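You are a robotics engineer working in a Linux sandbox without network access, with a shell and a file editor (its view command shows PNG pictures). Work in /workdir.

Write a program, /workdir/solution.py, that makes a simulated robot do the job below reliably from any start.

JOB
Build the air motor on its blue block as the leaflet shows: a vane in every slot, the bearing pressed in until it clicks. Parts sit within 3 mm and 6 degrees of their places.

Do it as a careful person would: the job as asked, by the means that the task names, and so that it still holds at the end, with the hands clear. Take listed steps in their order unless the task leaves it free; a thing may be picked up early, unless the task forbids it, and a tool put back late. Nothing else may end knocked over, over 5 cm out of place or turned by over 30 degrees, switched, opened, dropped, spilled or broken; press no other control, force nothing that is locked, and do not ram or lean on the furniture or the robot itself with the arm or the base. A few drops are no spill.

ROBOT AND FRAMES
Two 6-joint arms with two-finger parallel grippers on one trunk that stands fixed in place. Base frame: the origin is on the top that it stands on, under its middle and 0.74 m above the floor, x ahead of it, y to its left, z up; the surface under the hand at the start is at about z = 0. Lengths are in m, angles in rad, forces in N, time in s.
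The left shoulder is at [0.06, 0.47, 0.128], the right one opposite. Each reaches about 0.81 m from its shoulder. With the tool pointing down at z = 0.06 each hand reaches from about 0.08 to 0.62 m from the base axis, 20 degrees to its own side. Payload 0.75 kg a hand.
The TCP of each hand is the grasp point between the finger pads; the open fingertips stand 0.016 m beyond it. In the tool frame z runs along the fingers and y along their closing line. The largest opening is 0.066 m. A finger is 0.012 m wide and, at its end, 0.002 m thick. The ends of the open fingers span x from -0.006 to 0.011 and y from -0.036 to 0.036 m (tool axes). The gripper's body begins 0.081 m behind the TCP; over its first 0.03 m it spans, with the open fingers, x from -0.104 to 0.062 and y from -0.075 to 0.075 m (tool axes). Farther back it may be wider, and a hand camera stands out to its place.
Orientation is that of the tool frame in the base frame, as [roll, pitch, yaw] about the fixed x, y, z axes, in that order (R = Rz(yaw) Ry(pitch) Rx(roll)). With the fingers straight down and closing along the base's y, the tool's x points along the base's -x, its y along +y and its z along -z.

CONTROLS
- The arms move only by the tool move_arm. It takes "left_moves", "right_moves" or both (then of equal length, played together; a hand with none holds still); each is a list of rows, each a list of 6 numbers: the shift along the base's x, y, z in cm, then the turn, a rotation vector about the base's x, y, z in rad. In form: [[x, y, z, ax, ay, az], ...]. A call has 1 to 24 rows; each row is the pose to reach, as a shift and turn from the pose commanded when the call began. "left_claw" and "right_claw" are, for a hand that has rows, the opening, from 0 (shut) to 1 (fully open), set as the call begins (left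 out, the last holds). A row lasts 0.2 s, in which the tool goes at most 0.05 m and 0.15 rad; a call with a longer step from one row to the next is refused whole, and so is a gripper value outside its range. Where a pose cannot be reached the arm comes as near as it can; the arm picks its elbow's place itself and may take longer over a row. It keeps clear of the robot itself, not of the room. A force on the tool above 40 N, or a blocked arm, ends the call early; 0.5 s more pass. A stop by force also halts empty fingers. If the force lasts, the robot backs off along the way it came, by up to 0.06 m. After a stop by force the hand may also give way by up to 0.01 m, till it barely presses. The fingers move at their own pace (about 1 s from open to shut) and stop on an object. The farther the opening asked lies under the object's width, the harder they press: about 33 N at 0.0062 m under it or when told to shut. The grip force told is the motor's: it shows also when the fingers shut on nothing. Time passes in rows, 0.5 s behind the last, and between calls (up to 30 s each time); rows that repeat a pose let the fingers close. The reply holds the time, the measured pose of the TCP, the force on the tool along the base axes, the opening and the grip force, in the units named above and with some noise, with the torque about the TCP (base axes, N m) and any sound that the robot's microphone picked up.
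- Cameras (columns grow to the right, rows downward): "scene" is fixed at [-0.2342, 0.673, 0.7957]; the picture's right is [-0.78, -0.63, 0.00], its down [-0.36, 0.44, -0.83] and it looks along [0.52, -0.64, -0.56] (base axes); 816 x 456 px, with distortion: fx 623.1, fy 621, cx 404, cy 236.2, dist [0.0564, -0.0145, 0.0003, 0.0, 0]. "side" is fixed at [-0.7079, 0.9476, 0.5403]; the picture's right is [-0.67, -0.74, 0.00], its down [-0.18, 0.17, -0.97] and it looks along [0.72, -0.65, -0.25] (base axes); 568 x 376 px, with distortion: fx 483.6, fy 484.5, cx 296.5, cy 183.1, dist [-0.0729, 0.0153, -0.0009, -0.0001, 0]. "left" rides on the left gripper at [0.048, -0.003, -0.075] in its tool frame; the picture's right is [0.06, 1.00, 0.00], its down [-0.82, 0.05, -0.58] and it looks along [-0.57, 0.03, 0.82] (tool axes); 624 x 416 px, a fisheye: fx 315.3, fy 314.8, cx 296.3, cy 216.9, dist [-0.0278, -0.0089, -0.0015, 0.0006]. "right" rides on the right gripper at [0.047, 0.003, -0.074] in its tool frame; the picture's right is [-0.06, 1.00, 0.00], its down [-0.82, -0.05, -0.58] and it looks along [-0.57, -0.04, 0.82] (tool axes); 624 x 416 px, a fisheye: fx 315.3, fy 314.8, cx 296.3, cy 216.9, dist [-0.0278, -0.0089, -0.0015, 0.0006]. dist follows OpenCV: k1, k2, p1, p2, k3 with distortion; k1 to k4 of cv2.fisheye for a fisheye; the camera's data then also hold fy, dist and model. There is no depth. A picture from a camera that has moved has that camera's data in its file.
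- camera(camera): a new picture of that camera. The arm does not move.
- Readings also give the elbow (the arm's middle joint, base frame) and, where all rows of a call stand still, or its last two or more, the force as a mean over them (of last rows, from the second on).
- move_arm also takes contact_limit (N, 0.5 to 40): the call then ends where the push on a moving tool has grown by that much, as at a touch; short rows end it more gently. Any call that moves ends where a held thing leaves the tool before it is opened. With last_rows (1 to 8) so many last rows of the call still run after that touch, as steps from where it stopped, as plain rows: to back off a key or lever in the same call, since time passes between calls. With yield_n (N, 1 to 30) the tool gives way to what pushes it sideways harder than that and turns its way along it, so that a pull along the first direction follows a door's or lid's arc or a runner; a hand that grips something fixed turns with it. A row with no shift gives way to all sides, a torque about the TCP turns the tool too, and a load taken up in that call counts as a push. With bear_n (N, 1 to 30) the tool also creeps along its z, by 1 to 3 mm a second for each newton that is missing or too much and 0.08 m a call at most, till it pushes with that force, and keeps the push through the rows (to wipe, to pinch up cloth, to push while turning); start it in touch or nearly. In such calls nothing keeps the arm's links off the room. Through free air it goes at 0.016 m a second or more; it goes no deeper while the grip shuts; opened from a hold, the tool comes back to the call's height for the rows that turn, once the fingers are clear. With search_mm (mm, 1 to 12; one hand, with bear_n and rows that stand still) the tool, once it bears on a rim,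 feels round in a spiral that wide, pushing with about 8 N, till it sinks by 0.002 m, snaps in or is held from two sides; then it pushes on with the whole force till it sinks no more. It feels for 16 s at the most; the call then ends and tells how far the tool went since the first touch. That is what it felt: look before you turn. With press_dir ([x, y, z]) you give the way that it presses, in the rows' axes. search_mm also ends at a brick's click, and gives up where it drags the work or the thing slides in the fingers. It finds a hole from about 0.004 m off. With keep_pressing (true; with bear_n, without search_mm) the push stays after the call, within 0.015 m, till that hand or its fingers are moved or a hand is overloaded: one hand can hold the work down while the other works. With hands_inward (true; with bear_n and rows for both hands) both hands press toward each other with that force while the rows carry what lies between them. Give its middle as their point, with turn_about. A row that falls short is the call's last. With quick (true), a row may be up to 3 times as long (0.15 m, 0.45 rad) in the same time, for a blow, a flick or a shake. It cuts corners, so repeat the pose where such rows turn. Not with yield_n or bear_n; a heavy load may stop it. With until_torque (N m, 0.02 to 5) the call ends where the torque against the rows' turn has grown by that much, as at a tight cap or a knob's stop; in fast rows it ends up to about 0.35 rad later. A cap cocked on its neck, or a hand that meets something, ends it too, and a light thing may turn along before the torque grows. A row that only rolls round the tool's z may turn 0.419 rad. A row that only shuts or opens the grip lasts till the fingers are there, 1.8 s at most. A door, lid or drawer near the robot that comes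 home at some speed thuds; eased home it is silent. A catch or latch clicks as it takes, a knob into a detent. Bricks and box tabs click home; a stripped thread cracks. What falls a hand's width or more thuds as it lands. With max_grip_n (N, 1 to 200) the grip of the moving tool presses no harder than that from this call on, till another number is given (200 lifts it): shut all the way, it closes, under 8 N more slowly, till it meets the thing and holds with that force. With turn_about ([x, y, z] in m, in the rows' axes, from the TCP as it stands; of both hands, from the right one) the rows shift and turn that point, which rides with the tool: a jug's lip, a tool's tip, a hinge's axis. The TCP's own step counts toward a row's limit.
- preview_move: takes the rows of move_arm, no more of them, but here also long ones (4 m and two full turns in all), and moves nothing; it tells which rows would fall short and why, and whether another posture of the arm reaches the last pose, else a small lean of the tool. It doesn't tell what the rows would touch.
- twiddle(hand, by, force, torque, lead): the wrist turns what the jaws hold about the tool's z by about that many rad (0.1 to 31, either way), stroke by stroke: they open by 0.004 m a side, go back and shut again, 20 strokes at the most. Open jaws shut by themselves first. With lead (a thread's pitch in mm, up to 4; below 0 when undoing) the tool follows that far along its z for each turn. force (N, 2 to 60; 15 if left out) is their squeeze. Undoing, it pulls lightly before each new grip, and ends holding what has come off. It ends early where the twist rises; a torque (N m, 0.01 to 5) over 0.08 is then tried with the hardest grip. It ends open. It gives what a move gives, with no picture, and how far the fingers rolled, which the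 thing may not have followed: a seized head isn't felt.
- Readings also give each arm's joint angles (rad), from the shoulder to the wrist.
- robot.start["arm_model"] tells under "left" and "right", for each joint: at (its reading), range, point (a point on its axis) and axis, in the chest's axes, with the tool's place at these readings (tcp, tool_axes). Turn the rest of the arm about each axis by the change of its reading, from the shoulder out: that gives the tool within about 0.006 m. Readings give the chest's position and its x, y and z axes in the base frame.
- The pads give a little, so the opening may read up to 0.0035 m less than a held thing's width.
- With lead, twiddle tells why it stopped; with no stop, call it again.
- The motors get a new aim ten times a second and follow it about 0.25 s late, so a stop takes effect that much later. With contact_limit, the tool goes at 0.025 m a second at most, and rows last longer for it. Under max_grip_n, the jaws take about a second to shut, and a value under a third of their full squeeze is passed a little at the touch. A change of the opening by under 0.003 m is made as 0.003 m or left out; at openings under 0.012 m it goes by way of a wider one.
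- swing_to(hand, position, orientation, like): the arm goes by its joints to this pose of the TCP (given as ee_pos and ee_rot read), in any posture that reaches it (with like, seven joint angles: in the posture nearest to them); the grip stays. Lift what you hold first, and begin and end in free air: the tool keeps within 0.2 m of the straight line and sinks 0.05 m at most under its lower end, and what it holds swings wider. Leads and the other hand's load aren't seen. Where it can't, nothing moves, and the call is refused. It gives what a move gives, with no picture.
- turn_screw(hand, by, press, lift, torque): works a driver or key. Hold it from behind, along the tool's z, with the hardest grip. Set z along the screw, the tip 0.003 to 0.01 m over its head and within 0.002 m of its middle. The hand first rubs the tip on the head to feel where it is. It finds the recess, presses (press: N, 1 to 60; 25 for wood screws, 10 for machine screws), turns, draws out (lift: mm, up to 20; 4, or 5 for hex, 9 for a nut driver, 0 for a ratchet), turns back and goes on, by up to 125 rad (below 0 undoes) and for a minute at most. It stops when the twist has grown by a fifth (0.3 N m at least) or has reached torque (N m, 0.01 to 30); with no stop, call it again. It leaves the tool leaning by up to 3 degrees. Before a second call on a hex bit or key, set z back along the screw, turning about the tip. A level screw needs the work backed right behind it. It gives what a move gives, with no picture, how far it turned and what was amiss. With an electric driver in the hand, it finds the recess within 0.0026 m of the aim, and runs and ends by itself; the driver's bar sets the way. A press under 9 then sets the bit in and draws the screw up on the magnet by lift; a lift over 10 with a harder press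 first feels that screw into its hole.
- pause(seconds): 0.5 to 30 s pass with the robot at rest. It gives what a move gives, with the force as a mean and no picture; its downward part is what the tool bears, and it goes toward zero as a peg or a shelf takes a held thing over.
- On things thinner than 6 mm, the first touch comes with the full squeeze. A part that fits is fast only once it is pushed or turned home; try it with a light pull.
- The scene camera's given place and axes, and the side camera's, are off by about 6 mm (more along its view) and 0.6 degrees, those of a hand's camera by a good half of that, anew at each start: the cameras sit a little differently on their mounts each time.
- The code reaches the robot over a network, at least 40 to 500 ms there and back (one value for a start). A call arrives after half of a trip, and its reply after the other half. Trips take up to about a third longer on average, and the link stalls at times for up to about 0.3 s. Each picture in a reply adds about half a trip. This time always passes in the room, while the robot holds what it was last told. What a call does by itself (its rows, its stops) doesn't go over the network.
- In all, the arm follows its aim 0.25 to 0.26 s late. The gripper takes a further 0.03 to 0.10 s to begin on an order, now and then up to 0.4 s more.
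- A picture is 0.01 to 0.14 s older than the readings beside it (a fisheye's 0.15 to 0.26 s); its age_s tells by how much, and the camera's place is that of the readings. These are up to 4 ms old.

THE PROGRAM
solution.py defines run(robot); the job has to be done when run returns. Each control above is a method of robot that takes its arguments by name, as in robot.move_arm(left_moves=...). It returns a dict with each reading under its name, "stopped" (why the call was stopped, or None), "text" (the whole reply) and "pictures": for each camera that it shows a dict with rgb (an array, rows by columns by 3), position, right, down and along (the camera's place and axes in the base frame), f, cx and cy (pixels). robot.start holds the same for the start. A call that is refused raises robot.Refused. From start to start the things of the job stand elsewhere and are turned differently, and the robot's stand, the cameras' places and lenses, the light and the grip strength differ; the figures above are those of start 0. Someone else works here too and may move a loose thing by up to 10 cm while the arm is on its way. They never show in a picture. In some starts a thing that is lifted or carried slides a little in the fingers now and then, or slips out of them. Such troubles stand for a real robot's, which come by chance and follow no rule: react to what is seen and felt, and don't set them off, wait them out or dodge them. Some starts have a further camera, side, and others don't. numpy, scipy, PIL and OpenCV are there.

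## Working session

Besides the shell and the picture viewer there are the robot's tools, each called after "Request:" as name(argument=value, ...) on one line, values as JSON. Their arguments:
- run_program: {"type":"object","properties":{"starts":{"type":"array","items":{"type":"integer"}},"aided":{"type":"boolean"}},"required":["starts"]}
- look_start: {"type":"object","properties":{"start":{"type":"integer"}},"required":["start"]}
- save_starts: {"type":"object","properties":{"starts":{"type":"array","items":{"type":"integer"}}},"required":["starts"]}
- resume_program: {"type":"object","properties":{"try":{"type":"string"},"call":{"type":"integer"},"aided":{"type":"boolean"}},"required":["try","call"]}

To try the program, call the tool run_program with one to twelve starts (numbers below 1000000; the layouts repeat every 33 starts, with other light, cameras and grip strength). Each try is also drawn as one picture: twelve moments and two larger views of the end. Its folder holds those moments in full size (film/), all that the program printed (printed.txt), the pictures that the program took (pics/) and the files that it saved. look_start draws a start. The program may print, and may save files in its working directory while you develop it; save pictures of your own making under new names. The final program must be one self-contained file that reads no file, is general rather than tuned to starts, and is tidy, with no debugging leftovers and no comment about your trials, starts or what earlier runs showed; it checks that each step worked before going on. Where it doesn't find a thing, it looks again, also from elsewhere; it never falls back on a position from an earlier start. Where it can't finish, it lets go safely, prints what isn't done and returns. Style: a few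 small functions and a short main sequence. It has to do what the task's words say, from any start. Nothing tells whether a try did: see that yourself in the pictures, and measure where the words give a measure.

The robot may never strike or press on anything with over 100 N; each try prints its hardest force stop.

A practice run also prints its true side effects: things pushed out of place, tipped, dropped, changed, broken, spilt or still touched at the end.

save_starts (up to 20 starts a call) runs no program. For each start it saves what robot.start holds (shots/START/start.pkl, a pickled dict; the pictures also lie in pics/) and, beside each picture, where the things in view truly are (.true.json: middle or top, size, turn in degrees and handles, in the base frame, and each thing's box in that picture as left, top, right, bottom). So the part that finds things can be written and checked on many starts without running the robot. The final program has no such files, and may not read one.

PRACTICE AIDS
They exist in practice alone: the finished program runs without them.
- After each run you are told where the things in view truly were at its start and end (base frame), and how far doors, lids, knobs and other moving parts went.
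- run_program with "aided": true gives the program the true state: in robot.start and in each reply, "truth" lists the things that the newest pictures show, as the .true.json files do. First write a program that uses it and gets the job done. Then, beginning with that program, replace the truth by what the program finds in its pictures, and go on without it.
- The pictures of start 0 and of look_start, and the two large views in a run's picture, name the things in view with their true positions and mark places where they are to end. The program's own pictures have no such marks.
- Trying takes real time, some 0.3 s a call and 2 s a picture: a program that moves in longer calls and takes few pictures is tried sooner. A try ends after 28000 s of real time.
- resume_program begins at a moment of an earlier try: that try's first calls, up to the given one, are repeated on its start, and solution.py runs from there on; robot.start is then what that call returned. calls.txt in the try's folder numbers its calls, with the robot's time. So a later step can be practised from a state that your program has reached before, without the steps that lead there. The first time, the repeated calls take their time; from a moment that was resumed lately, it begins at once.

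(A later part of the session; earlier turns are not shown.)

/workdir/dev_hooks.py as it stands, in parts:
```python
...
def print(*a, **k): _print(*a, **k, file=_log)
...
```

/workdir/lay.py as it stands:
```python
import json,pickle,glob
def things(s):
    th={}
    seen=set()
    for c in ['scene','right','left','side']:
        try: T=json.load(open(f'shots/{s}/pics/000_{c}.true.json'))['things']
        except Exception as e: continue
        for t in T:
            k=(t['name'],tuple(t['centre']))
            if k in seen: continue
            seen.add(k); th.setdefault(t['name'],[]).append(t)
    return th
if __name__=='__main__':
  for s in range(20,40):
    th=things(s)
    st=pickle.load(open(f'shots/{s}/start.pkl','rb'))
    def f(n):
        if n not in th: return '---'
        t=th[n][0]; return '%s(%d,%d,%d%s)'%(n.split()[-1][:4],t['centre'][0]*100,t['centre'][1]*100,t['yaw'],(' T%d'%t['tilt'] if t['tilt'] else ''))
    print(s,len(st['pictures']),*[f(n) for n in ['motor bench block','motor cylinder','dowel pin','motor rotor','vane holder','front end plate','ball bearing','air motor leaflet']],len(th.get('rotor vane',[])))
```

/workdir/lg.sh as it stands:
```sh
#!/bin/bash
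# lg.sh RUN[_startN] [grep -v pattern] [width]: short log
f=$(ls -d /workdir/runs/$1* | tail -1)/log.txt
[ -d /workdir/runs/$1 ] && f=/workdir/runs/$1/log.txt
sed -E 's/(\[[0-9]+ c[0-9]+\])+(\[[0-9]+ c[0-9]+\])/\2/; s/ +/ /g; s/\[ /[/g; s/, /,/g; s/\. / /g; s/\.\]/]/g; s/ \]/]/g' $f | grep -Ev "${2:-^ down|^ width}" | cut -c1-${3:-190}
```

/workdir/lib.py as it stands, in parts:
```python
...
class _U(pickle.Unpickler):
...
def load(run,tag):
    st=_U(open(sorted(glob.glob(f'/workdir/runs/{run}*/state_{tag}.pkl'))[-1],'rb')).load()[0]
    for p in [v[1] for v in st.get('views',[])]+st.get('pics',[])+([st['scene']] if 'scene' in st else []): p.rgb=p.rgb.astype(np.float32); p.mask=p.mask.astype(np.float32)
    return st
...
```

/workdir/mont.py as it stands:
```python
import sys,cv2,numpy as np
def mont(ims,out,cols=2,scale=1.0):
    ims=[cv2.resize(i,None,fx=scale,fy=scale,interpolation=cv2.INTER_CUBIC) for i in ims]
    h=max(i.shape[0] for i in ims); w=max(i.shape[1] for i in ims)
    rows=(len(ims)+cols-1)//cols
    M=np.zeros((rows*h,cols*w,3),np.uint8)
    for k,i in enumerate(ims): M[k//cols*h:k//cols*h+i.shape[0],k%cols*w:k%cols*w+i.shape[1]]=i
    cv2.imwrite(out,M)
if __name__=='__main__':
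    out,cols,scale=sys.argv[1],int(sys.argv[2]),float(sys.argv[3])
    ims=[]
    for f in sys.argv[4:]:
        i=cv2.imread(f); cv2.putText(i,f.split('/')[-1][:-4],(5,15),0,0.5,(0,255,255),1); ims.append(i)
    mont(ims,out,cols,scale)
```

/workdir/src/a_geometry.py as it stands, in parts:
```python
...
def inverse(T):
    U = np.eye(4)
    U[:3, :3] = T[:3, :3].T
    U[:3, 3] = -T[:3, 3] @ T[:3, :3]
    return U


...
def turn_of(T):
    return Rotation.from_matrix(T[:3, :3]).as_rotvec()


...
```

```bash
cd /workdir && ./lg.sh 043_start1 '^CHECK|calibrate| width' 230; cat runs/043_start1/printed.txt | tail -3
```

```text
STEP overview
overview leaflet None
overview block true-off [2 16] 179
overview leaflet None
overview block true-off [5 10] -177
STEP get_bearings
 guesses block [0.6,0.97]
[13 c40] spot block True 150 150 [-2.21 -0.56] true-off [-0 1] -0
leaflet true-off [1 -9] -1
STEP find_parts
seek vane holder [(60,2),(60,3),(52,41),(48,28),(47,9)]
 guesses vane holder [0.6,0.87,0.87]
[14 c76] spot vane holder True 91 83 [-3.15 -0.57] true-off [-1 0] -180
seek pin stand [(76,3),(69,6),(59,4),(58,6),(50,1)]
 guesses pin stand [0.6,0.93]
[15 c80] spot pin stand True 85 83 [0.03 -3.13] true-off [0 -0] -0
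seek cylinder [(63,1),(62,2),(57,2),(49,4),(43,7)]
 guesses cylinder [0.6,0.88,0.88]
[16 c84] spot cylinder True 134 121 [-1.46 -0.25] true-off [-0 -0] -0
seek front plate [(78,2),(76,2),(75,0),(74,2),(66,2)]
 guesses front plate [0.6,0.96]
[17 c86] spot front plate True 92 92 [-0.2 -2.09] true-off [0 -0] -0
seek rotor [(34,26),(29,256),(27,23),(27,18),(26,218)]
 spot rotor False 0 0 [0 0] true-off [0 -26] 150
 spot rotor False 0 0 [0 0] true-off [-207 -150] 98
 guesses rotor [0.6,0.31,0.31]
 spot rotor False 0 0 [0 0] true-off [15 17] 150
 spot rotor False 0 0 [0 0] true-off [-163 -144] 106
seek lying rotor [(58,3),(58,1),(56,3),(55,3),(43,224)]
 guesses lying rotor [0.6,0.75,0.75]
[18 c99] spot lying rotor True 68 54 [1.56 -1.1] true-off [1 2] -90
seek bearing [(88,1),(86,2),(53,1),(47,1),(22,448)]
 guesses bearing [0.6,0.95]
[19 c102] spot bearing True 78 78 [0.34 0.32] true-off [-0 0] -124
STEP set_pin
 guesses pin stand [0.6,0.94]
[20 c106] spot pin stand True 84 83 [0.79 0.11] true-off [1 -0] -0
plan pin left 0.04 lean 0.15 [-1.06 0.42 1.61 -0.03 0.96 0.08] [-1.25 0.38 1.59 -0.17 1.13 1.28]
[21 c109] settle pin [-0.7 -0.3 12.3 10.5 1.8] [(44,44),(45,41)]
[22 c111] settle pin [-0.4 0.3 -0.1 1.3 1] [(44,44),(45,42)]
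[23 c114] round [-1.19 0.35 -0.69 4.12 -1.45] [(35,35),(45,42)]
[24 c117] held 41 41 [-0.19 -0.17 -0.08 5.27 0.62] true [-1 0 -1] tilt 1
[25 c120] peek pin 40 37 [-0.08 -0.03 0.15 3.68 -0.52] true [0 -0 -1] tilt 1 
[26 c122] settle pin [0.9 -0.5 8.9 2.1 -0.3] [(87,85),(40,39)]
[27 c124] settle pin [-0 -0.1 0.2 3.7 0.9] [(82,73),(40,39)]
[28 c126] lower pin 8.5 [0.1 -0.1 0.3 4 -1.5] 1.4 [(79,65),(31,28)] true [0 0 -1] tilt 0
 push [0.18 -0.03 8.8 4.05 -1.53] [1.8,-2.4,6.5] pin [-1 25 61] -119/0
[29 c128] push [0.02 0.58 8.15 1.23 -2.02] [2.8,-5.2,12.7] pin [0 25 61] -119/1
[30 c130] push [0.09 0.39 5.19 7.88 3.68] [2.0,-7.2,11.4] pin [0 24 58] -119/1
[31 c132] push [0.16 0.29 4.34 8.2 1.41] [-2.3,2.1,7.6] pin [0 24 57] -119/1
[32 c134] push [0.21 0.51 4.28 1.37 -1.18] [-4.8,12.0,6.8] pin [0 24 57] -119/1
[33 c136] push [0.16 0.58 3.65 6.86 -1.97] [1.5,-4.8,17.6] pin [0 24 56] -119/1
[34 c138] push [0.16 0.47 3.63 6.21 -2.64] [0.3,-4.4,17.9] pin [0 24 56] -119/1
[35 c140] push [0.13 0.48 3.65 4.08 9.72] [-1.3,2.7,15.1] pin [0 24 56] -119/1
[36 c142] push [0.28 0.57 2.81 7.58 -2.7] [-2.2,2.6,15.7] pin [0 24 56] -119/0
[37 c144] push [0.33 0.54 2.5 8.21 3.34] [0.3,-3.2,21.1] pin [0 24 56] -119/0
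[38 c146] push [0.31 0.59 2.32 0.49 4.66] [-6.6,16.1,13.8] pin [0 24 56] -119/1
[39 c148] push [0.18 0.5 0.06 4.09 -7.07] [-0.3,-4.4,22.2] pin [0 25 56] -121/1
[41 c154] placed pin [0.04 0.2 3.85 12.27 0.06] [(129,120),(49,46)] ['pin [0 24 56] -121/1',[]]
TROUBLE set_pin the pin does not sit in its place
 truth [('block',[155,15,17],0),('cylinder',[305,-106,23],0),('pin',[174,30,56],1),('rotor',[203,165,20],90),('vane',[313,-281,28],0),('vane',[306,-317,28],0),('vane',[299,-352,28],0),('vane',[293,-387,28],0),('vane',[286,-423,28]
plan pin left 0.18 lean 0.15 [-1.25 0.37 1.63 -0.17 1.06 1.03] [-1.25 0.37 1.63 -0.17 1.06 1.03]
[42 c163] settle pin [-0 0.7 12.3 12.1 4.9] [(131,127),(49,45)]
[43 c165] settle pin [0.8 0.2 -0.3 2.1 -4.8] [(126,121),(49,46)]
[44 c168] round [0.18 -0.44 -0.26 4.3 -0.24] [(104,79),(49,48)]
 push [-0.28 0.28 3.63 12.01 -0] [1.6,-2.7,5.7] pin [0 25 56] -121/1
[45 c171] push [0.06 0.34 3.54 1.2 3.56] [2.1,-1.9,14.0] pin [0 24 56] -121/0
[46 c173] push [0.54 0.98 3.14 4.45 -0.43] [2.1,-3.9,16.4] pin [1 24 56] -121/2
[47 c175] push [1.19 1.38 2.74 7.58 -6.5] [2.7,-6.6,16.9] pin [0 23 56] -121/3
[48 c177] push [1.27 1.41 2.65 7.99 2.43] [-1.4,-5.1,14.1] pin [0 23 56] -121/3
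[49 c179] push [1.23 1.41 2.61 10.99 -0.5] [0.8,-8.6,18.1] pin [0 23 56] -121/3
[50 c181] push [1.19 1.4 2.35 10.27 7.7] [-3.5,0.7,15.2] pin [0 23 56] -121/3
[51 c183] push [1.16 1.39 2.3 11.11 -1.95] [-6.5,4.8,16.3] pin [0 23 56] -121/3
[52 c185] push [1.1 1.38 2.3 11.01 -5.51] [-4.4,1.6,19.2] pin [0 23 56] -122/3
[53 c187] push [-0.22 0.18 -0.79 4.06 6.59] [-8.1,10.6,16.4] pin [0 25 55] -125/1
[55 c193] placed pin [0.03 0.22 2.46 16.09 0.1] [(124,117),(47,44)] ['pin [0 26 55] -125/1',[]]
TROUBLE set_pin the pin does not sit in its place
 truth [('block',[155,15,17],0),('cylinder',[305,-106,23],0),('pin',[175,31,55],1),('rotor',[203,165,20],90),('vane',[313,-281,28],0),('vane',[306,-317,28],0),('vane',[299,-352,28],0),('vane',[293,-387,28],0),('vane',[286,-423,28]
plan pin left 0.22 lean 0.15 [-1.25 0.36 1.64 -0.18 1.05 1.03] [-1.25 0.36 1.64 -0.18 1.05 1.03]
[56 c202] settle pin [-0.4 2.6 14.2 8.6 6.2] [(128,123),(47,46)]
[57 c204] settle pin [0.2 -0.6 -0.3 3.4 -1.4] [(128,121),(47,46)]
[58 c207] round [0.98 0.03 -1.46 8.92 -7.27] [(103,80),(47,47)]
 push [-0.36 0.13 2.65 18.26 0] [0.7,-1.1,3.6] pin [-1 25 55] -125/1
[59 c210] push [0.16 -0 2.93 6.6 4.86] [-0.1,3.9,10.1] pin [0 24 55] -125/1
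[60 c212] push [0.28 0.88 2.86 4.15 -2.09] [-3.1,15.9,7.0] pin [1 24 55] -125/1
[61 c214] push [0.65 1.25 2.62 4.37 -2.71] [0.6,-2.2,16.5] pin [1 24 55] -125/2
[62 c216] push [0.86 1.44 2.37 10.14 7.07] [-0.1,-6.0,18.3] pin [1 24 55] -125/3
[63 c218] push [0.97 1.49 2.15 9.56 5.19] [0.1,-4.7,18.7] pin [0 23 55] -125/3
[64 c220] push [1.19 1.3 2.05 10.65 -4.64] [-2.1,-3.3,14.1] pin [0 23 55] -126/3
[65 c222] push [1.2 1.03 1.98 8.77 1.97] [-3.1,-1.4,13.4] pin [0 23 55] -126/3
[66 c224] push [1.18 1.05 1.93 8.26 -4.79] [-5.3,3.1,15.6] pin [0 23 55] -126/3
[67 c226] push [0.07 0.02 0.5 3.28 -6.21] [-5.0,7.5,15.8] pin [-1 25 54] -126/1
[69 c232] placed pin [-0.02 0.07 1.89 8.29 -0.02] [(121,112),(47,43)] ['pin [-1 25 54] -126/1',[]]
TROUBLE set_pin the pin does not sit in its place
 truth [('block',[155,15,17],0),('cylinder',[305,-106,23],0),('pin',[174,31,54],1),('rotor',[203,165,20],90),('vane',[313,-281,28],0),('vane',[306,-317,28],0),('vane',[299,-352,28],0),('vane',[293,-387,28],0),('vane',[286,-423,28]
plan pin left 0.22 lean 0.15 [-1.26 0.36 1.64 -0.17 1.05 1.02] [-1.26 0.36 1.64 -0.17 1.05 1.02]
[70 c241] settle pin [-2.1 2 0.4 35.8 13.7] [(127,119),(47,45)]
[71 c243] settle pin [-2.1 1.4 -14.8 24.8 14.1] [(123,115),(47,45)]
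[72 c245] settle pin [0.1 1.9 -12.1 29.7 4.6] [(123,114),(47,45)]
[73 c247] settle pin [-2.7 1.8 -13.1 30.2 6.7] [(123,114),(47,45)]
[74 c249] settle pin [-1.1 1.8 -11.9 32.4 10.5] [(123,116),(47,45)]
[75 c251] settle pin [-0.6 1.9 -12.6 29.8 5.5] [(124,116),(47,46)]
[76 c253] settle pin [-2 1.4 -13.2 30.7 11.3] [(124,115),(47,45)]
[77 c255] settle pin [-1 2.1 -12.4 30.4 10.6] [(124,116),(47,45)]
[78 c258] round [-0.94 1.31 -9.58 30.86 7.69] [(100,75),(47,47)]
 push [-0.22 -0.1 1.92 10.58 -0] [-1.9,1.7,10.6] pin [0 24 54] -122/1
[79 c261] push [1.06 0.26 -1.93 44.23 10.92] [-0.7,3.7,29.3] pin [-1 23 54] -123/3
[81 c267] placed pin [-0.07 0.16 1.82 50.39 0.13] [(109,93),(37,34)] ['pin [-1 23 54] -123/3',[]]
TROUBLE set_pin the pin does not sit in its place
Traceback (most recent call last):
 File "solution.py",line 1413,in attempt
 return step(bench)
 File "solution.py",line 1314,in set_pin
 confirm(arm,pin,0.0018)
 ~~~~~~~^^^^^^^^^^^^^^^^^^
 File "solution.py",line 1245,in confirm
 raise Trouble(f'the {part.name} does not sit in its place')
<run_path>.Trouble: the pin does not sit in its place

During handling of the above exception,another exception occurred:

Traceback (most recent call last):
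 File "solution.py",line 1572,in run
 try: _run(robot)
 ~~~~^^^^^^^
 File "solution.py",line 1428,in run
 attempt(bench,step)
 ~~~~~~~^^^^^^^^^^^^^
 File "solution.py",line 1565,in attempt
 return _attempt(bench,step)
 File "solution.py",line 1415,in attempt
 print('TROUBLE',step.__name__,trouble); film(bench) #D
 ~~~~^^^^^^^
 File "solution.py",line 1550,in film
 cv2.imwrite('trouble%d.jpg' % DEV['calls'],np.asarray(bench.robot.camera(camera='scene')['pictures']['scene']['rgb'])[...,::-1])
 ~~~~~~~~~~~~~~~~~~^^^^^^^^^^^^^^^^
 File "solution.py",line 1462,in call
 if DEV['calls'] > 900 or DEV.get('troubles',0) > 3: raise RuntimeError('enough')
 ^^^^^^^^^^^^^^^^^^^^^^^^^^^^
RuntimeError: enough

END 268 464 cam 110 move 337 cpu 18 ['pin [-1 23 54] -123/3',[]]
```

```bash
cd /workdir && cat > t16.py <<'E'
from lib import *
from lib import _U
import sys
run=sorted(glob.glob('runs/'+sys.argv[1]+'*'))[-1]
for f in sorted(glob.glob(run+'/tr_*.pkl')):
    st=_U(open(f,'rb')).load()[0]; a=st['arm']
    print(f[-7:-4],a.side,'lag',np.round(a.lag*1e3).astype(int),'usual',np.round(a.usual_lag*1e3).astype(int),'cmd-read',np.round((a.command-a.reading)[:3,3]*1e3,1),np.round(turn_of(a.command@inverse(a.reading))*1e3).astype(int),a.reply[a.side+'_ft_force'],np.round(a.slack*1e3).astype(int))
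E
python t16.py 043_start1; sed -n 225,245p runs/043_start1/calls.txt | cut -c1-200
```

```text
109 left lag [0 6 8 2 0 0] usual [0 6 8 2 0 0] cmd-read [ 1.6  0.7 -4.6] [ 6  2 -2] [1.0, -2.7, 5.3] [0 0 0 0 0 0]
111 left lag [ 0  6  7  2 -1  0] usual [0 6 8 2 0 0] cmd-read [ 1.5  0.6 -4.3] [ 9  5 -3] [1.6, -4.0, 5.4] [1 0 0 0 0 0]
114 left lag [ 0  2 15  3 -7 -1] usual [0 6 8 2 0 0] cmd-read [ 0.9  0.1 -4.2] [10  6 -1] [1.4, -3.5, 5.0] [ 1 -1  0  0  0  0]
117 left lag [  1   1  19   3 -13   1] usual [0 6 8 2 0 0] cmd-read [ 2.9 -4.  18.9] [-32 -19   0] [-1.3, 2.1, -8.1] [ 1 -1  0  0  0  0]
120 left lag [  9   9   1 -12  11  15] usual [  9   9   1 -12  11  15] cmd-read [-0.6 -0.  -5. ] [ 2 -8  3] [1.0, -2.9, 5.6] [0 0 0 0 0 0]
122 left lag [  8   8   7 -15   5  16] usual [  8   8   7 -15   5  16] cmd-read [ 0.4 -0.4 -4.3] [  5 -10   3] [0.8, -4.1, 5.1] [0 0 0 0 0 0]
124 left lag [  8   8   7 -15   5  16] usual [  8   8   7 -15   5  16] cmd-read [ 0.3 -0.5 -4.3] [ 2 -9  2] [1.0, -3.9, 5.1] [0 0 0 1 0 0]
126 left lag [  8   9   5 -14   8  15] usual [  8   8   7 -15   5  16] cmd-read [ 0.7 -0.4 -4.5] [ 0 -9  5] [1.8, -2.4, 6.5] [0 0 0 1 0 0]
128 left lag [  7  10   3 -11  12  14] usual [  8   8   7 -15   5  16] cmd-read [ 0.6  0.3 -6.4] [  0 -12   6] [2.8, -5.2, 12.7] [0 0 0 1 0 0]
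130 left lag [  7  10  -2 -12  18  15] usual [  8   8   7 -15   5  16] cmd-read [ 0.4  0.7 -5.5] [  8 -15   2] [2.0, -7.2, 11.4] [0 0 0 2 0 0]
132 left lag [  9   9   1 -18  11  18] usual [  8   8   7 -15   5  16] cmd-read [ 1.4  1.  -7.7] [ 17 -20  -2] [-2.3, 2.1, 7.6] [0 0 0 2 1 0]
134 left lag [  9   3   6 -21   6  19] usual [  8   8   7 -15   5  16] cmd-read [ 2.9 -2.8 -4.3] [  4 -23  -2] [-4.8, 12.0, 6.8] [0 1 0 2 0 0]
136 left lag [  9   3   0 -20  14  18] usual [  8   8   7 -15   5  16] cmd-read [  1.8   2.3 -10.9] [ 18 -15   1] [1.5, -4.8, 17.6] [0 1 0 2 0 0]
138 left lag [  7  -1   0 -17  13  16] usual [  8   8   7 -15   5  16] cmd-read [  0.9   2.2 -12.8] [ 22 -10   6] [0.3, -4.4, 17.9] [0 0 0 3 1 0]
140 left lag [  7  -5   0 -18  12  19] usual [  8   8   7 -15   5  16] cmd-read [  1.    2.6 -14.8] [ 26 -10   7] [-1.3, 2.7, 15.1] [0 0 0 3 1 0]
142 left lag [  7  -9   0 -18  13  13] usual [  8   8   7 -15   5  16] cmd-read [  1.    2.8 -16.1] [ 31 -11  -1] [-2.2, 2.6, 15.7] [0 0 0 3 1 0]
144 left lag [  7 -14   2 -21   9  15] usual [  8   8   7 -15   5  16] cmd-read [  2.1   3.7 -18.2] [ 41 -14   3] [0.3, -3.2, 21.1] [0 0 0 3 0 0]
146 left lag [  7 -19   5 -23   5  14] usual [  8   8   7 -15   5  16] cmd-read [  3.6  -0.1 -14.6] [ 30 -17  -2] [-6.6, 16.1, 13.8] [-1  1  0  3  0  0]
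148 left lag [  6 -21   1 -23  10   9] usual [  8   8   7 -15   5  16] cmd-read [  2.4   5.  -19.9] [ 42 -13  -3] [-0.3, -4.4, 22.2] [0 1 0 3 1 0]
152 left lag [  6 -21   1 -22   8  11] usual [  8   8   7 -15   5  16] cmd-read [ 1.1 -4.7 14.6] [ 16 -21   1] [-1.3, 2.7, -5.8] [0 1 0 3 1 0]
154 left lag [ 12 -25  59 -27 -65  31] usual [ 12 -25  59 -27 -65  31] cmd-read [-0.6 -1.1 -4.9] [57 -1 -2] [1.4, -1.7, 6.5] [0 0 0 0 0 0]
163 left lag [  7 -25  57 -14 -68  17] usual [  7 -25  57 -14 -68  17] cmd-read [-0.2  0.1 -4.9] [57 10 -3] [0.3, -3.3, 6.3] [0 0 0 0 0 0]
165 left lag [  6 -25  57 -14 -69  18] usual [  7 -25  57 -14 -68  17] cmd-read [ 0.4  0.5 -4.7] [55 13  1] [0.2, -1.8, 4.1] [0 0 0 0 0 0]
168 left lag [  6 -25  60 -15 -70  19] usual [  7 -25  57 -14 -68  17] cmd-read [ 0.6 -0.5 -4.4] [56  8 -4] [-0.1, -3.8, 4.8] [ 0  0  0 -1  0  0]
171 left lag [  7 -24  62 -16 -70  21] usual [  7 -25  57 -14 -68  17] cmd-read [-1.4 -0.7 -6.8] [58  5 -4] [2.1, -1.9, 14.0] [1 0 0 0 0 0]
173 left lag [  7 -27  59 -16 -66  18] usual [  7 -25  57 -14 -68  17] cmd-read [-0.8  0.1 -8.4] [ 61   6 -12] [2.1, -3.9, 16.4] [0 0 0 1 0 0]
175 left lag [  5 -30  57 -15 -65  16] usual [  7 -25  57 -14 -68  17] cmd-read [ -0.    1.3 -10. ] [67  8 -8] [2.7, -6.6, 16.9] [1 0 0 1 0 0]
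177 left lag [  3 -33  56 -16 -67  19] usual [  7 -25  57 -14 -68  17] cmd-read [  3.3   3.4 -12. ] [75  9  5] [-1.4, -5.1, 14.1] [0 0 0 1 0 0]
179 left lag [  1 -36  56 -18 -69  17] usual [  7 -25  57 -14 -68  17] cmd-read [  4.1   4.6 -13.8] [83  6 -3] [0.8, -8.6, 18.1] [0 0 0 1 1 0]
181 left lag [  0 -41  56 -23 -70  20] usual [  7 -25  57 -14 -68  17] cmd-read [  5.1   5.2 -15.6] [90  6 -2] [-3.5, 0.7, 15.2] [0 0 0 1 1 0]
183 left lag [ -1 -45  58 -26 -70  13] usual [  7 -25  57 -14 -68  17] cmd-read [  6.3   5.4 -17.5] [93  4 -8] [-6.5, 4.8, 16.3] [0 0 0 1 1 0]
185 left lag [ -3 -50  60 -28 -70  15] usual [  7 -25  57 -14 -68  17] cmd-read [  7.4   5.6 -19.4] [97  3 -1] [-4.4, 1.6, 19.2] [0 0 0 1 1 0]
187 left lag [ -4 -55  61 -32 -70  21] usual [  7 -25  57 -14 -68  17] cmd-read [  7.5   4.8 -18.4] [91  6  1] [-8.1, 10.6, 16.4] [0 0 0 1 1 0]
191 left lag [ -5 -55  62 -29 -70  17] usual [  7 -25  57 -14 -68  17] cmd-read [ 2.1 -4.2 16.4] [14 -4 -2] [0.7, -1.5, -5.5] [0 0 0 2 1 0]
193 left lag [  3 -27  68  -6 -70  15] usual [  3 -27  68  -6 -70  15] cmd-read [ 1.3 -0.  -4.2] [53  9  1] [1.1, -3.4, 5.2] [0 0 0 0 0 0]
202 left lag [  6 -25  57 -13 -68  13] usual [  6 -25  57 -13 -68  13] cmd-read [-0.3  0.2 -5.1] [56 12 -8] [0.0, -3.1, 5.6] [0 0 0 0 0 0]
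204 left lag [  6 -25  58 -13 -68  13] usual [  6 -25  57 -13 -68  13] cmd-read [ 0.1 -0.7 -4.5] [53 15 -6] [1.6, -3.0, 4.8] [0 0 1 0 0 0]
207 left lag [  5 -26  60 -11 -70  14] usual [  6 -25  57 -13 -68  13] cmd-read [ 0.7 -0.4 -4.1] [56  6  1] [0.3, -3.5, 5.1] [0 0 0 0 0 0]
210 left lag [  7 -23  63 -17 -70  25] usual [  6 -25  57 -13 -68  13] cmd-read [-1.3 -1.4 -6.1] [61  7 -3] [-0.1, 3.9, 10.1] [ 1  1  0  0 -1  0]
212 left lag [  6 -29  66 -16 -70  21] usual [  6 -25  57 -13 -68  13] cmd-read [ 1.  -7.  -2.5] [ 39   3 -11] [-3.1, 15.9, 7.0] [0 0 0 0 0 0]
214 left lag [  4 -31  61 -12 -66  17] usual [  6 -25  57 -13 -68  13] cmd-read [ 1.2  0.5 -9.8] [59 11  2] [0.6, -2.2, 16.5] [0 0 0 1 0 0]
216 left lag [  4 -32  56 -16 -61  21] usual [  6 -25  57 -13 -68  13] cmd-read [  2.6   2.2 -11.7] [70  2  1] [-0.1, -6.0, 18.3] [1 0 0 0 0 0]
218 left lag [  5 -35  55 -22 -63  19] usual [  6 -25  57 -13 -68  13] cmd-read [  3.2   3.5 -13.5] [ 77   2 -12] [0.1, -4.7, 18.7] [0 0 0 1 1 0]
220 left lag [  4 -38  55 -25 -67  16] usual [  6 -25  57 -13 -68  13] cmd-read [  3.4   6.5 -15.3] [95  8 -7] [-2.1, -3.3, 14.1] [0 0 1 1 1 0]
222 left lag [  2 -43  57 -27 -70  19] usual [  6 -25  57 -13 -68  13] cmd-read [  4.3   7.1 -17.2] [101  11   0] [-3.1, -1.4, 13.4] [1 0 1 1 1 0]
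224 left lag [ -1 -48  58 -26 -70  15] usual [  6 -25  57 -13 -68  13] cmd-read [  5.6   7.3 -19. ] [101  12  -6] [-5.3, 3.1, 15.6] [0 0 1 1 1 0]
226 left lag [ -4 -53  59 -25 -70  15] usual [  6 -25  57 -13 -68  13] cmd-read [  5.6   6.7 -19.5] [100  12   0] [-5.0, 7.5, 15.8] [0 0 0 1 1 0]
230 left lag [ -4 -55  60 -25 -70  16] usual [  6 -25  57 -13 -68  13] cmd-read [ 0.2 -5.2 15.9] [71  7 -2] [1.4, -1.6, -4.4] [1 0 0 1 1 0]
232 left lag [  7 -58  70 -28 -70  41] usual [  7 -58  70 -28 -70  41] cmd-read [ 0.5  0.4 -4.2] [111  20   1] [0.5, -3.9, 4.0] [0 0 0 0 0 0]
241 left lag [  8 -64  70 -26 -70  36] usual [  8 -64  70 -26 -70  36] cmd-read [ 0.6 -0.2 -5. ] [116  23  -1] [1.2, -3.8, 5.4] [0 0 0 0 0 0]
243 left lag [  8 -64  70 -25 -70  36] usual [  8 -64  70 -26 -70  36] cmd-read [-0.3 -0.4 -4.6] [111  21  -6] [0.9, -2.8, 5.6] [0 0 0 0 0 0]
245 left lag [ 11 -60  70 -28 -70  35] usual [  8 -64  70 -26 -70  36] cmd-read [ 1.1 -0.1 -5.3] [113  18   0] [0.9, -4.1, 6.0] [0 0 0 0 0 0]
247 left lag [ 10 -60  70 -30 -70  38] usual [  8 -64  70 -26 -70  36] cmd-read [-0.5 -0.  -4.6] [110  25   1] [0.5, -3.3, 6.0] [ 0  0  0 -1  0  0]
249 left lag [ 10 -59  70 -26 -70  38] usual [  8 -64  70 -26 -70  36] cmd-read [-0.1 -0.2 -5.3] [113  23   0] [1.7, -2.1, 5.2] [ 1  0  1 -1  0  1]
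251 left lag [ 10 -60  70 -26 -70  38] usual [  8 -64  70 -26 -70  36] cmd-read [ 0.6 -0.1 -5. ] [114  17   4] [0.5, -3.2, 6.2] [ 1  0  1 -1  0  0]
253 left lag [ 11 -60  70 -31 -70  43] usual [  8 -64  70 -26 -70  36] cmd-read [ 0.1 -0.4 -4.6] [111  24   3] [1.7, -3.5, 5.1] [ 1  0  1 -1 -1  0]
255 left lag [ 10 -60  70 -27 -70  40] usual [  8 -64  70 -26 -70  36] cmd-read [ 0.2 -0.1 -5. ] [112  23   2] [1.0, -3.6, 4.4] [ 1  0  1  0 -1  0]
258 left lag [ 10 -58  70 -29 -70  43] usual [  8 -64  70 -26 -70  36] cmd-read [-0.1  0.6 -8. ] [114  16   1] [1.2, -7.9, 15.7] [ 1  0  0 -1 -1  0]
261 left lag [ 10 -61  70 -41 -70  51] usual [  8 -64  70 -26 -70  36] cmd-read [  1.2   1.1 -18.6] [135  16   2] [-0.7, 3.7, 29.3] [ 1  0  1 -1  0  0]
265 left lag [  8 -70  70 -43 -70  50] usual [  8 -64  70 -26 -70  36] cmd-read [ 1.3 -4.6 14.9] [72  9  4] [2.9, -5.3, -4.4] [1 0 1 0 0 1]
267 left lag [  7 -56  70 -23 -70  37] usual [  7 -56  70 -23 -70  37] cmd-read [-0.5 -0.1 -4.5] [111  25   2] [0.1, -3.8, 4.5] [0 0 0 0 0 0]
225 450.2 s move_arm
226 450.5 s camera
227 452.7 s move_arm
228 454.9 s move_arm
229 456.7 s move_arm
230 456.9 s camera
231 462.6 s move_arm
232 462.9 s camera
233 463.4 s camera
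234 464.7 s move_arm
235 465.9 s move_arm
236 467.1 s move_arm
237 470.1 s move_arm
238 471.3 s move_arm
239 473.1 s move_arm
240 478.1 s move_arm
241 478.4 s camera
242 480.8 s move_arm
243 481.1 s camera
244 483.7 s move_arm
245 484.0 s camera
```

```bash
cd /workdir && python t16.py 041_start19 | awk 'NR%5==0' | cut -c1-170
```

```text
002 left lag [  6   4  12 -10   1  11] usual [  6   3  13 -10   1  11] cmd-read [ 3.4  0.1 -5.4] [17 -4  1] [1.1, -1.1, 6.3] [0 1 0 0 0 0]
015 left lag [-1  9 17  5 -4  3] usual [-1  9 17  5 -4  3] cmd-read [ 1.6  0.9 14.2] [-24 -22   2] [14.1, -13.8, 4.0] [0 0 0 0 0 0]
031 left lag [  6  13  -2 -13  19  12] usual [  6   1  15 -13  -1  12] cmd-read [ 1.6 -0.1 16.9] [-20 -52   5] [13.2, -12.4, 2.1] [0 1 0 1 1 0]
040 left lag [  5   0  17 -11  -3  11] usual [  5   0  17 -11  -3  11] cmd-read [ 3.  -0.3 -5.3] [13 -4  2] [0.6, -1.8, 5.2] [0 0 0 0 0 0]
055 left lag [ -3   9  23   8 -12   3] usual [ -3   9  23   8 -12   3] cmd-read [ 1.2  1.2 15.7] [-24 -18   4] [15.3, -15.7, 4.4] [0 0 0 0 0 0]
065 left lag [ 5  2 15 -9 -1  9] usual [ 4 -1 17 -9 -3  7] cmd-read [ 1.4 -1.6 -5.3] [ 7 -5  2] [0.9, -0.8, 5.7] [0 1 0 0 0 0]
084 left lag [  9  28  -8 -17  21  13] usual [  9  28  -8 -17  21  13] cmd-read [ 0.5  0.8 15.5] [-19 -51   4] [15.9, -14.8, 4.3] [0 0 0 0 0 0]
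099 left lag [  7  11  -2 -13  18  10] usual [  7   2  11 -17   1  16] cmd-read [ 0.9 -1.1 19. ] [-28 -55  -1] [0.9, -0.7, -6.3] [0 0 0 0 1 0]
109 left lag [  5   2  13 -12  -2   7] usual [  5   2  14 -13  -2   7] cmd-read [ 3.1  0.3 -5.2] [15 -4  4] [1.3, -1.4, 5.6] [ 0  1 -1  0  0  0]
122 left lag [ 0  9 11  6  0  3] usual [ 0  9 11  6  0  3] cmd-read [ 0.8  0.6 12.2] [-23 -20   2] [12.5, -13.0, 4.3] [0 0 0 0 0 0]
138 left lag [  6  11  -1 -12  17   7] usual [  6   1  14 -14  -2   8] cmd-read [ 1.5 -0.5 17.1] [-22 -56   3] [8.3, -7.8, -1.0] [0 0 0 0 1 0]
147 left lag [  4  -1  17 -12  -5  12] usual [  4  -1  17 -12  -5  12] cmd-read [ 2.8  0.4 -5.9] [17 -3  3] [1.3, -1.0, 4.3] [0 0 0 0 0 0]
116 left lag [-5 -6 23 20 -6 -9] usual [-5 -1 22 14 -5 -7] cmd-read [  0.4  -1.5 -10.3] [-4 25  9] [-4.8, 3.8, 8.2] [ 0  0  1  2 -1 -1]
172 left lag [  5   1  15 -11  -2  10] usual [  4   1  12 -11   2   5] cmd-read [ 2.1 -0.7 -5.4] [14 -5  2] [0.2, -1.1, 5.7] [0 1 0 1 0 0]
184 left lag [  6  28 -13 -14  25   6] usual [  6  28 -13 -14  25   6] cmd-read [ 1.4  1.7 14.7] [-22 -49   0] [14.2, -14.9, 4.1] [0 0 0 0 0 0]
199 left lag [  6  13  -3 -11  20   8] usual [  6   3  10 -14   3  13] cmd-read [ 1.7 -0.5 18.2] [-21 -54   4] [3.3, -3.9, -5.1] [0 0 0 0 1 0]
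209 left lag [  4   2  16 -10  -2   6] usual [  4   1  16 -11  -1   6] cmd-read [ 2.9 -0.5 -5.6] [12 -2 -4] [1.0, -1.1, 4.4] [0 1 0 0 0 0]
222 left lag [-1 11  7  7  2  2] usual [-1 11  7  7  2  2] cmd-read [ 0.4  0.9 12. ] [-24 -19   1] [14.1, -13.5, 4.5] [0 0 0 0 0 0]
238 left lag [  7  12  -4 -12  20  10] usual [  6   1  12 -11   2  12] cmd-read [ 1.5 -0.8 18.3] [-23 -54   2] [1.4, -0.9, -6.0] [0 0 0 1 1 0]
134 left lag [ -3 -18  24  27  -2 -12] usual [-5 -1 22 14 -5 -7] cmd-read [ 2.3 -2.9 18.9] [-38 -18   1] [4.5, -4.7, -4.3] [-2  1  1  5 -2 -2]
149 right lag [-16  -5   4 -38  35  21] usual [ -9  -7  -5 -44  35  43] cmd-read [ 0.2  0.5 -9. ] [-14  -8 -14] [2.4, 0.7, 5.3] [-1  0  3 -4 -2 -1]
160 right lag [ -3  23  15  31   1 -29] usual [ -3  16  17  28   4 -25] cmd-read [ 0.4  2.3 12.4] [ 17 -26  -8] [7.1, 8.5, 1.9] [ 0  1 -1  1 -1  0]
170 right lag [ -2  18  18  29   0 -23] usual [ -3  16  17  28   4 -25] cmd-read [1.9 2.4 4.7] [  3 -16 -11] [-0.7, -0.3, 2.6] [1 0 0 0 0 0]
182 right lag [ -2  10  22  38  -6 -34] usual [ -3  16  17  28   4 -25] cmd-read [ 2.2  2.6 34.5] [ 35 -40 -11] [-0.2, -0.8, -7.2] [ 1  2 -1 -1 -2  0]
200 left lag [ 12   6   5 -21  13  22] usual [ 12  -1   8 -20  10  20] cmd-read [ 3.2 -4.2 17.1] [-31 -47   7] [0.0, -1.0, -12.0] [ 0  3  2  0 -4  0]
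210 left lag [  9  25   0 -17  13  13] usual [  8  20   6 -16   8  13] cmd-read [ 1.4 -1.   0.7] [  1 -24   4] [0.8, -1.9, 1.5] [ 0  0 -1 -1 -1  0]
220 left lag [ 11  13  10 -17  10  16] usual [  8  20   6 -16   8  13] cmd-read [ 1.4 -2.8 -1.9] [  3 -19  -3] [1.2, -0.4, 5.7] [ 0  0  1  0 -1  0]
231 left lag [  9  20   4 -18  10  13] usual [  9  21   4 -19  10  13] cmd-read [ 2.  -1.4 -1.1] [  6 -23   1] [0.6, -1.3, 1.5] [ 0  1  0  0 -1  0]
241 left lag [ 10  14  10 -15   6  14] usual [  9  21   4 -19  10  13] cmd-read [ 1.4 -2.4 -0.2] [  4 -18  -3] [1.5, -1.1, 1.4] [ 0  0  0  0 -1  0]
252 left lag [ 10  22   1 -19  13  11] usual [ 10  21   1 -19  13  11] cmd-read [ 2.4 -0.3 -1. ] [  5 -23   5] [1.0, -1.3, 1.0] [ 0  0 -1  0  0  0]
262 left lag [  8  13  10 -15   5  15] usual [ 10  21   1 -19  13  11] cmd-read [ 2.4 -1.  -0.5] [  5 -13   3] [0.6, -0.6, 2.4] [0 0 0 0 0 0]
273 left lag [  8  24   3 -15  11  11] usual [  8  24   3 -15  11  11] cmd-read [ 1.6 -0.2  2.6] [  0 -25   2] [1.9, -3.5, 0.3] [0 0 0 0 0 0]
283 left lag [ 11  15   8 -15   8  14] usual [  8  24   3 -15  11  11] cmd-read [ 0.3 -3.1 -0.7] [  5 -15  -5] [1.4, -0.6, 1.1] [0 0 0 0 0 0]
294 left lag [  9  22   4 -17  14  21] usual [  9  22   4 -17  14  21] cmd-read [ 1.9 -0.9  1.7] [ -4 -25   8] [2.1, -3.9, 0.8] [0 0 0 0 0 0]
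304 left lag [ 11  17   5 -21  16  17] usual [ 10  19   1 -17  17  13] cmd-read [ 2.3 -1.9 -1.2] [  7 -23   9] [-0.3, -2.3, 1.1] [0 0 0 1 0 1]
314 left lag [ 14  15   5 -27  21  20] usual [ 10  19   1 -17  17  13] cmd-read [ 1.8 -0.9 -4.1] [  8 -24   5] [3.9, -2.1, 13.1] [1 0 0 0 0 1]
334 left lag [  6  22 -13  -4  32   0] usual [ 6 17 -5 -7 29  2] cmd-read [ 1.5 -2.1 -4.7] [-15 -14  14] [1.5, -2.5, 5.7] [ 1  4  0  1 -3  0]
346 left lag [  9   4   7 -26  10  19] usual [  8   3   9 -20  11  21] cmd-read [ 1.  -1.  -6.5] [  9 -11   2] [1.7, -1.1, 5.3] [0 0 0 0 1 0]
365 left lag [  5  26 -22  -9  38  -3] usual [  5  26 -22  -9  38  -3] cmd-read [ 0.8 -1.5 -4.1] [-19 -13   3] [1.4, -3.0, 4.1] [0 0 0 0 0 0]
378 left lag [ 1  0 14 -3 -4 -3] usual [ 1  0 14 -3 -4 -3] cmd-read [ 2.5  0.3 -5.8] [11  2  2] [0.9, -2.0, 4.6] [0 0 0 0 0 0]
390 left lag [  1  -1  20   0 -10  -2] usual [ 1  0 14 -3 -4 -3] cmd-read [ 2.  -1.  16.8] [-24 -19   1] [3.6, -3.4, -4.3] [ 1  1  0  1 -1  0]
408 right lag [ -4   5  11  37  -2 -35] usual [ -4   5  11  37  -2 -35] cmd-read [-0.5  1.4 -5. ] [-8 -7 -8] [2.4, 2.7, 5.7] [0 0 0 0 0 0]
418 right lag [ -4   5  13  49   3 -52] usual [ -4   6  16  50  -5 -53] cmd-read [ 0.1  0.9 -4.7] [ -8  -4 -17] [3.4, 4.6, 4.7] [ 1 -1 -1 -1  1  0]
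435 left lag [  6   3  12 -14   4  14] usual [  7   1  13 -13   0  13] cmd-read [ 2.3 -0.8 -2.9] [ 13 -10   0] [1.7, -2.8, 4.7] [-1  1  0  1  0  0]
456 right lag [  7 -17  18  -2  -1  -5] usual [  8 -16  12  -1   5  -8] cmd-read [1.2 4.7 5. ] [ 22  10 -14] [0.5, -0.5, -8.6] [ 0  1  1  2 -2  0]
466 right lag [ -2   7  11  30   6 -26] usual [ -4   8  11  29   3 -29] cmd-read [ 0.6  0.9 -3.6] [ -5 -12  -5] [2.5, 4.3, 5.3] [1 0 0 1 0 0]
483 left lag [  6   4  17 -15  -3  14] usual [  7  -3  22 -15  -5  10] cmd-read [ 2.2 -0.5 -3.7] [15 -7  4] [1.9, -1.4, 4.9] [-1  1  0  0  0  0]
504 right lag [  6 -19  16   3   0 -12] usual [  7 -20  12   4   4 -12] cmd-read [0.9 5.3 3.8] [ 17   7 -13] [0.8, -0.4, -9.3] [ 0  0  2  1 -1  0]
514 right lag [ -4   5  19  30  -5 -29] usual [ -4   2  25  36  -9 -32] cmd-read [-0.2  2.1 -2.7] [ -6 -11  -5] [2.7, 5.2, 5.3] [ 0 -1  0  0  1  0]
531 left lag [  5   4  12 -12   1  15] usual [  6   0  14 -14  -2  15] cmd-read [ 1.9 -0.3 -5. ] [  9 -10   4] [0.8, -1.4, 4.6] [-1  1  0  1 -1  0]
553 right lag [  9 -22  16  11   0 -17] usual [  6 -25  11   8   4 -18] cmd-read [1.8 5.5 2.6] [ 15   5 -12] [2.0, 0.0, -7.9] [ 0  2  1  2 -2  1]
563 right lag [ -4   8  12  33   3 -33] usual [ -4   4  19  27  -4 -21] cmd-read [ 0.3  1.  -1.9] [ -5 -14  -8] [3.8, 5.2, 4.9] [0 0 0 1 1 1]
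579 left lag [ 2  9 13  3 -4  8] usual [ 2  9 13  3 -4  8] cmd-read [ 0.3  0.7 13.1] [-19 -21   4] [12.8, -14.2, 4.5] [0 0 0 0 0 0]
595 left lag [  8  15  -5 -15  17  13] usual [  7   1  14 -13   0  15] cmd-read [ 1.2 -0.3 16.9] [-25 -55   4] [8.8, -7.4, 0.2] [ 0  2  0  1 -1  0]
606 left lag [  7   4  11 -16   2  15] usual [  7   2  12 -16   2  15] cmd-read [ 2.4  0.4 -5.6] [18 -8  0] [0.6, -0.8, 4.7] [ 0  1  0  0 -1  0]
621 left lag [  8  28 -22 -17  32   7] usual [  8  28 -22 -17  32   7] cmd-read [ 0.4  1.4 11.8] [-18 -49   0] [12.8, -14.0, 4.1] [0 0 0 0 0 0]
636 left lag [  8  14  -6 -16  21  11] usual [  7  -1  15 -15   0   9] cmd-read [ 2.  -1.4 19.1] [-29 -60   2] [-0.5, -0.9, -7.1] [0 0 0 0 0 0]
649 left lag [  7   0  22 -13  -7  12] usual [  6   3  11 -14   3  12] cmd-read [ 3.7 -1.5 -3.5] [ 10 -13  -2] [-3.3, 3.3, 3.2] [0 1 0 0 0 0]
664 left lag [  5   1  15 -12  -2   7] usual [  5   1  15 -12  -2   7] cmd-read [ 2.7 -0.1 -5.3] [15 -5 -2] [1.9, -2.3, 5.7] [0 0 0 0 0 0]
679 left lag [ 2  9 15  3 -8  1] usual [ 2  9 15  3 -8  1] cmd-read [-0.   0.9 13.4] [-18 -19  -3] [13.7, -13.8, 3.6] [0 0 0 0 0 0]
695 left lag [  8  14  -5 -15  20  13] usual [  7   0  15 -15   0  15] cmd-read [ 2.4 -1.  19. ] [-27 -62   2] [-0.5, -0.3, -6.7] [0 1 0 0 1 0]
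706 left lag [  5   3  12 -13   0  10] usual [  6   3  13 -14   0  10] cmd-read [ 2.7 -0.3 -5.3] [17 -8 -1] [0.7, -1.6, 4.2] [0 1 0 0 0 0]
721 left lag [  8  31 -13 -15  25   8] usual [  8  31 -13 -15  25   8] cmd-read [ 0.5  1.3 15.8] [-22 -51   0] [15.6, -16.2, 4.6] [0 0 0 0 0 0]
744 left lag [ 6 17 10 -9  0  3] usual [ 6 17 10 -9  0  3] cmd-read [ 0.2  0.9 15.7] [-16 -35  -4] [15.7, -15.4, 3.4] [ 0  0  0  0 -1  0]
756 left lag [  5  -1  20 -12  -6  12] usual [  6   3  12 -14   2  12] cmd-read [ 2.8 -0.5 -4.3] [ 9 -8  3] [-0.3, 0.1, 4.2] [0 1 0 0 0 0]
771 left lag [  5  -1  17 -11  -4  13] usual [  5  -1  17 -11  -4  13] cmd-read [ 2.8 -0.3 -5.6] [14 -3  4] [0.4, -2.0, 5.3] [0 0 0 0 0 0]
786 left lag [-1  9 12  5 -3  0] usual [-1  9 12  5 -3  0] cmd-read [ 0.8  1.2 12.4] [-20 -19  -1] [13.0, -12.8, 4.1] [0 0 0 0 0 0]
798 left lag [  5   2  22 -10  -7  12] usual [  4   1  16 -12  -4  10] cmd-read [ 2.7 -0.5 -5. ] [12 -2  2] [1.2, -2.3, 4.9] [0 0 0 1 0 0]
813 left lag [  7   0  16 -16  -2  18] usual [  7   0  16 -16  -2  18] cmd-read [ 2.9 -0.3 -5.5] [16 -7  6] [1.0, -1.1, 5.3] [0 0 0 0 0 0]
828 left lag [ -1   5  24   6 -10   0] usual [ -1   5  24   6 -10   0] cmd-read [ 1.6  0.6 13.9] [-22 -18  -1] [14.7, -15.0, 3.9] [0 0 0 0 0 0]
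844 left lag [  7  18  -7 -14  21  12] usual [  6   1  13 -15   1  14] cmd-read [ 2.  -0.1 17.4] [-26 -57   6] [-0.5, 0.3, -5.4] [0 1 0 0 0 0]
855 left lag [  4   5   9 -13   4   9] usual [  5   3   9 -14   5   8] cmd-read [ 2.9  0.4 -5.2] [17 -4  2] [1.4, -2.4, 4.3] [ 0  1  0  0 -1  0]
870 left lag [  7  30  -9 -16  21   8] usual [  7  30  -9 -16  21   8] cmd-read [ 0.8  1.4 16.5] [-21 -51   1] [15.2, -15.2, 3.9] [0 0 0 0 0 0]
885 left lag [  7  12  -1 -14  17  12] usual [  5   1  15 -12   1  14] cmd-read [ 2.  -0.8 18.5] [-26 -57  -1] [1.7, -2.5, -5.2] [0 0 0 0 0 0]
898 left lag [  6   1  18 -13  -4  13] usual [  6  -1  19 -16  -4  15] cmd-read [ 2.7 -0.3 -3.5] [11 -5  1] [2.1, -1.4, 4.1] [0 1 0 1 0 0]
920 left lag [  8   3  14 -15  -1  14] usual [  8   3  14 -15  -1  14] cmd-read [ 2.1 -0.7 -4.7] [15 -8  2] [0.7, -2.4, 4.9] [0 0 0 0 0 0]
935 left lag [-2  9 21  5 -9  2] usual [-2  9 21  5 -9  2] cmd-read [ 1.5  1.3 15.2] [-23 -21   1] [13.9, -15.2, 3.8] [0 0 0 0 0 0]
951 left lag [  6  15  -4 -13  20  12] usual [  6   2  12 -14   2  12] cmd-read [ 1.2 -0.3 15.3] [-18 -50   2] [14.1, -11.2, 1.8] [0 1 0 0 0 0]
962 left lag [  5   2  15 -12  -2  11] usual [  5   1  16 -13  -1  10] cmd-read [ 2.4  0.2 -4.8] [15 -5 -2] [0.5, -2.8, 5.1] [ 0  1 -1  1 -1  0]
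977 left lag [  6  26  -5 -14  17   6] usual [  6  26  -5 -14  17   6] cmd-read [ 1.   1.4 15.7] [-20 -46   0] [15.4, -15.2, 4.2] [0 0 0 0 0 0]
992 left lag [  7  11   1 -13  15  11] usual [  6  -2  20 -13  -6  11] cmd-read [ 1.4 -0.8 19.8] [-25 -55   3] [1.8, -0.8, -5.8] [ 0  0  0 -1  1  0]
```

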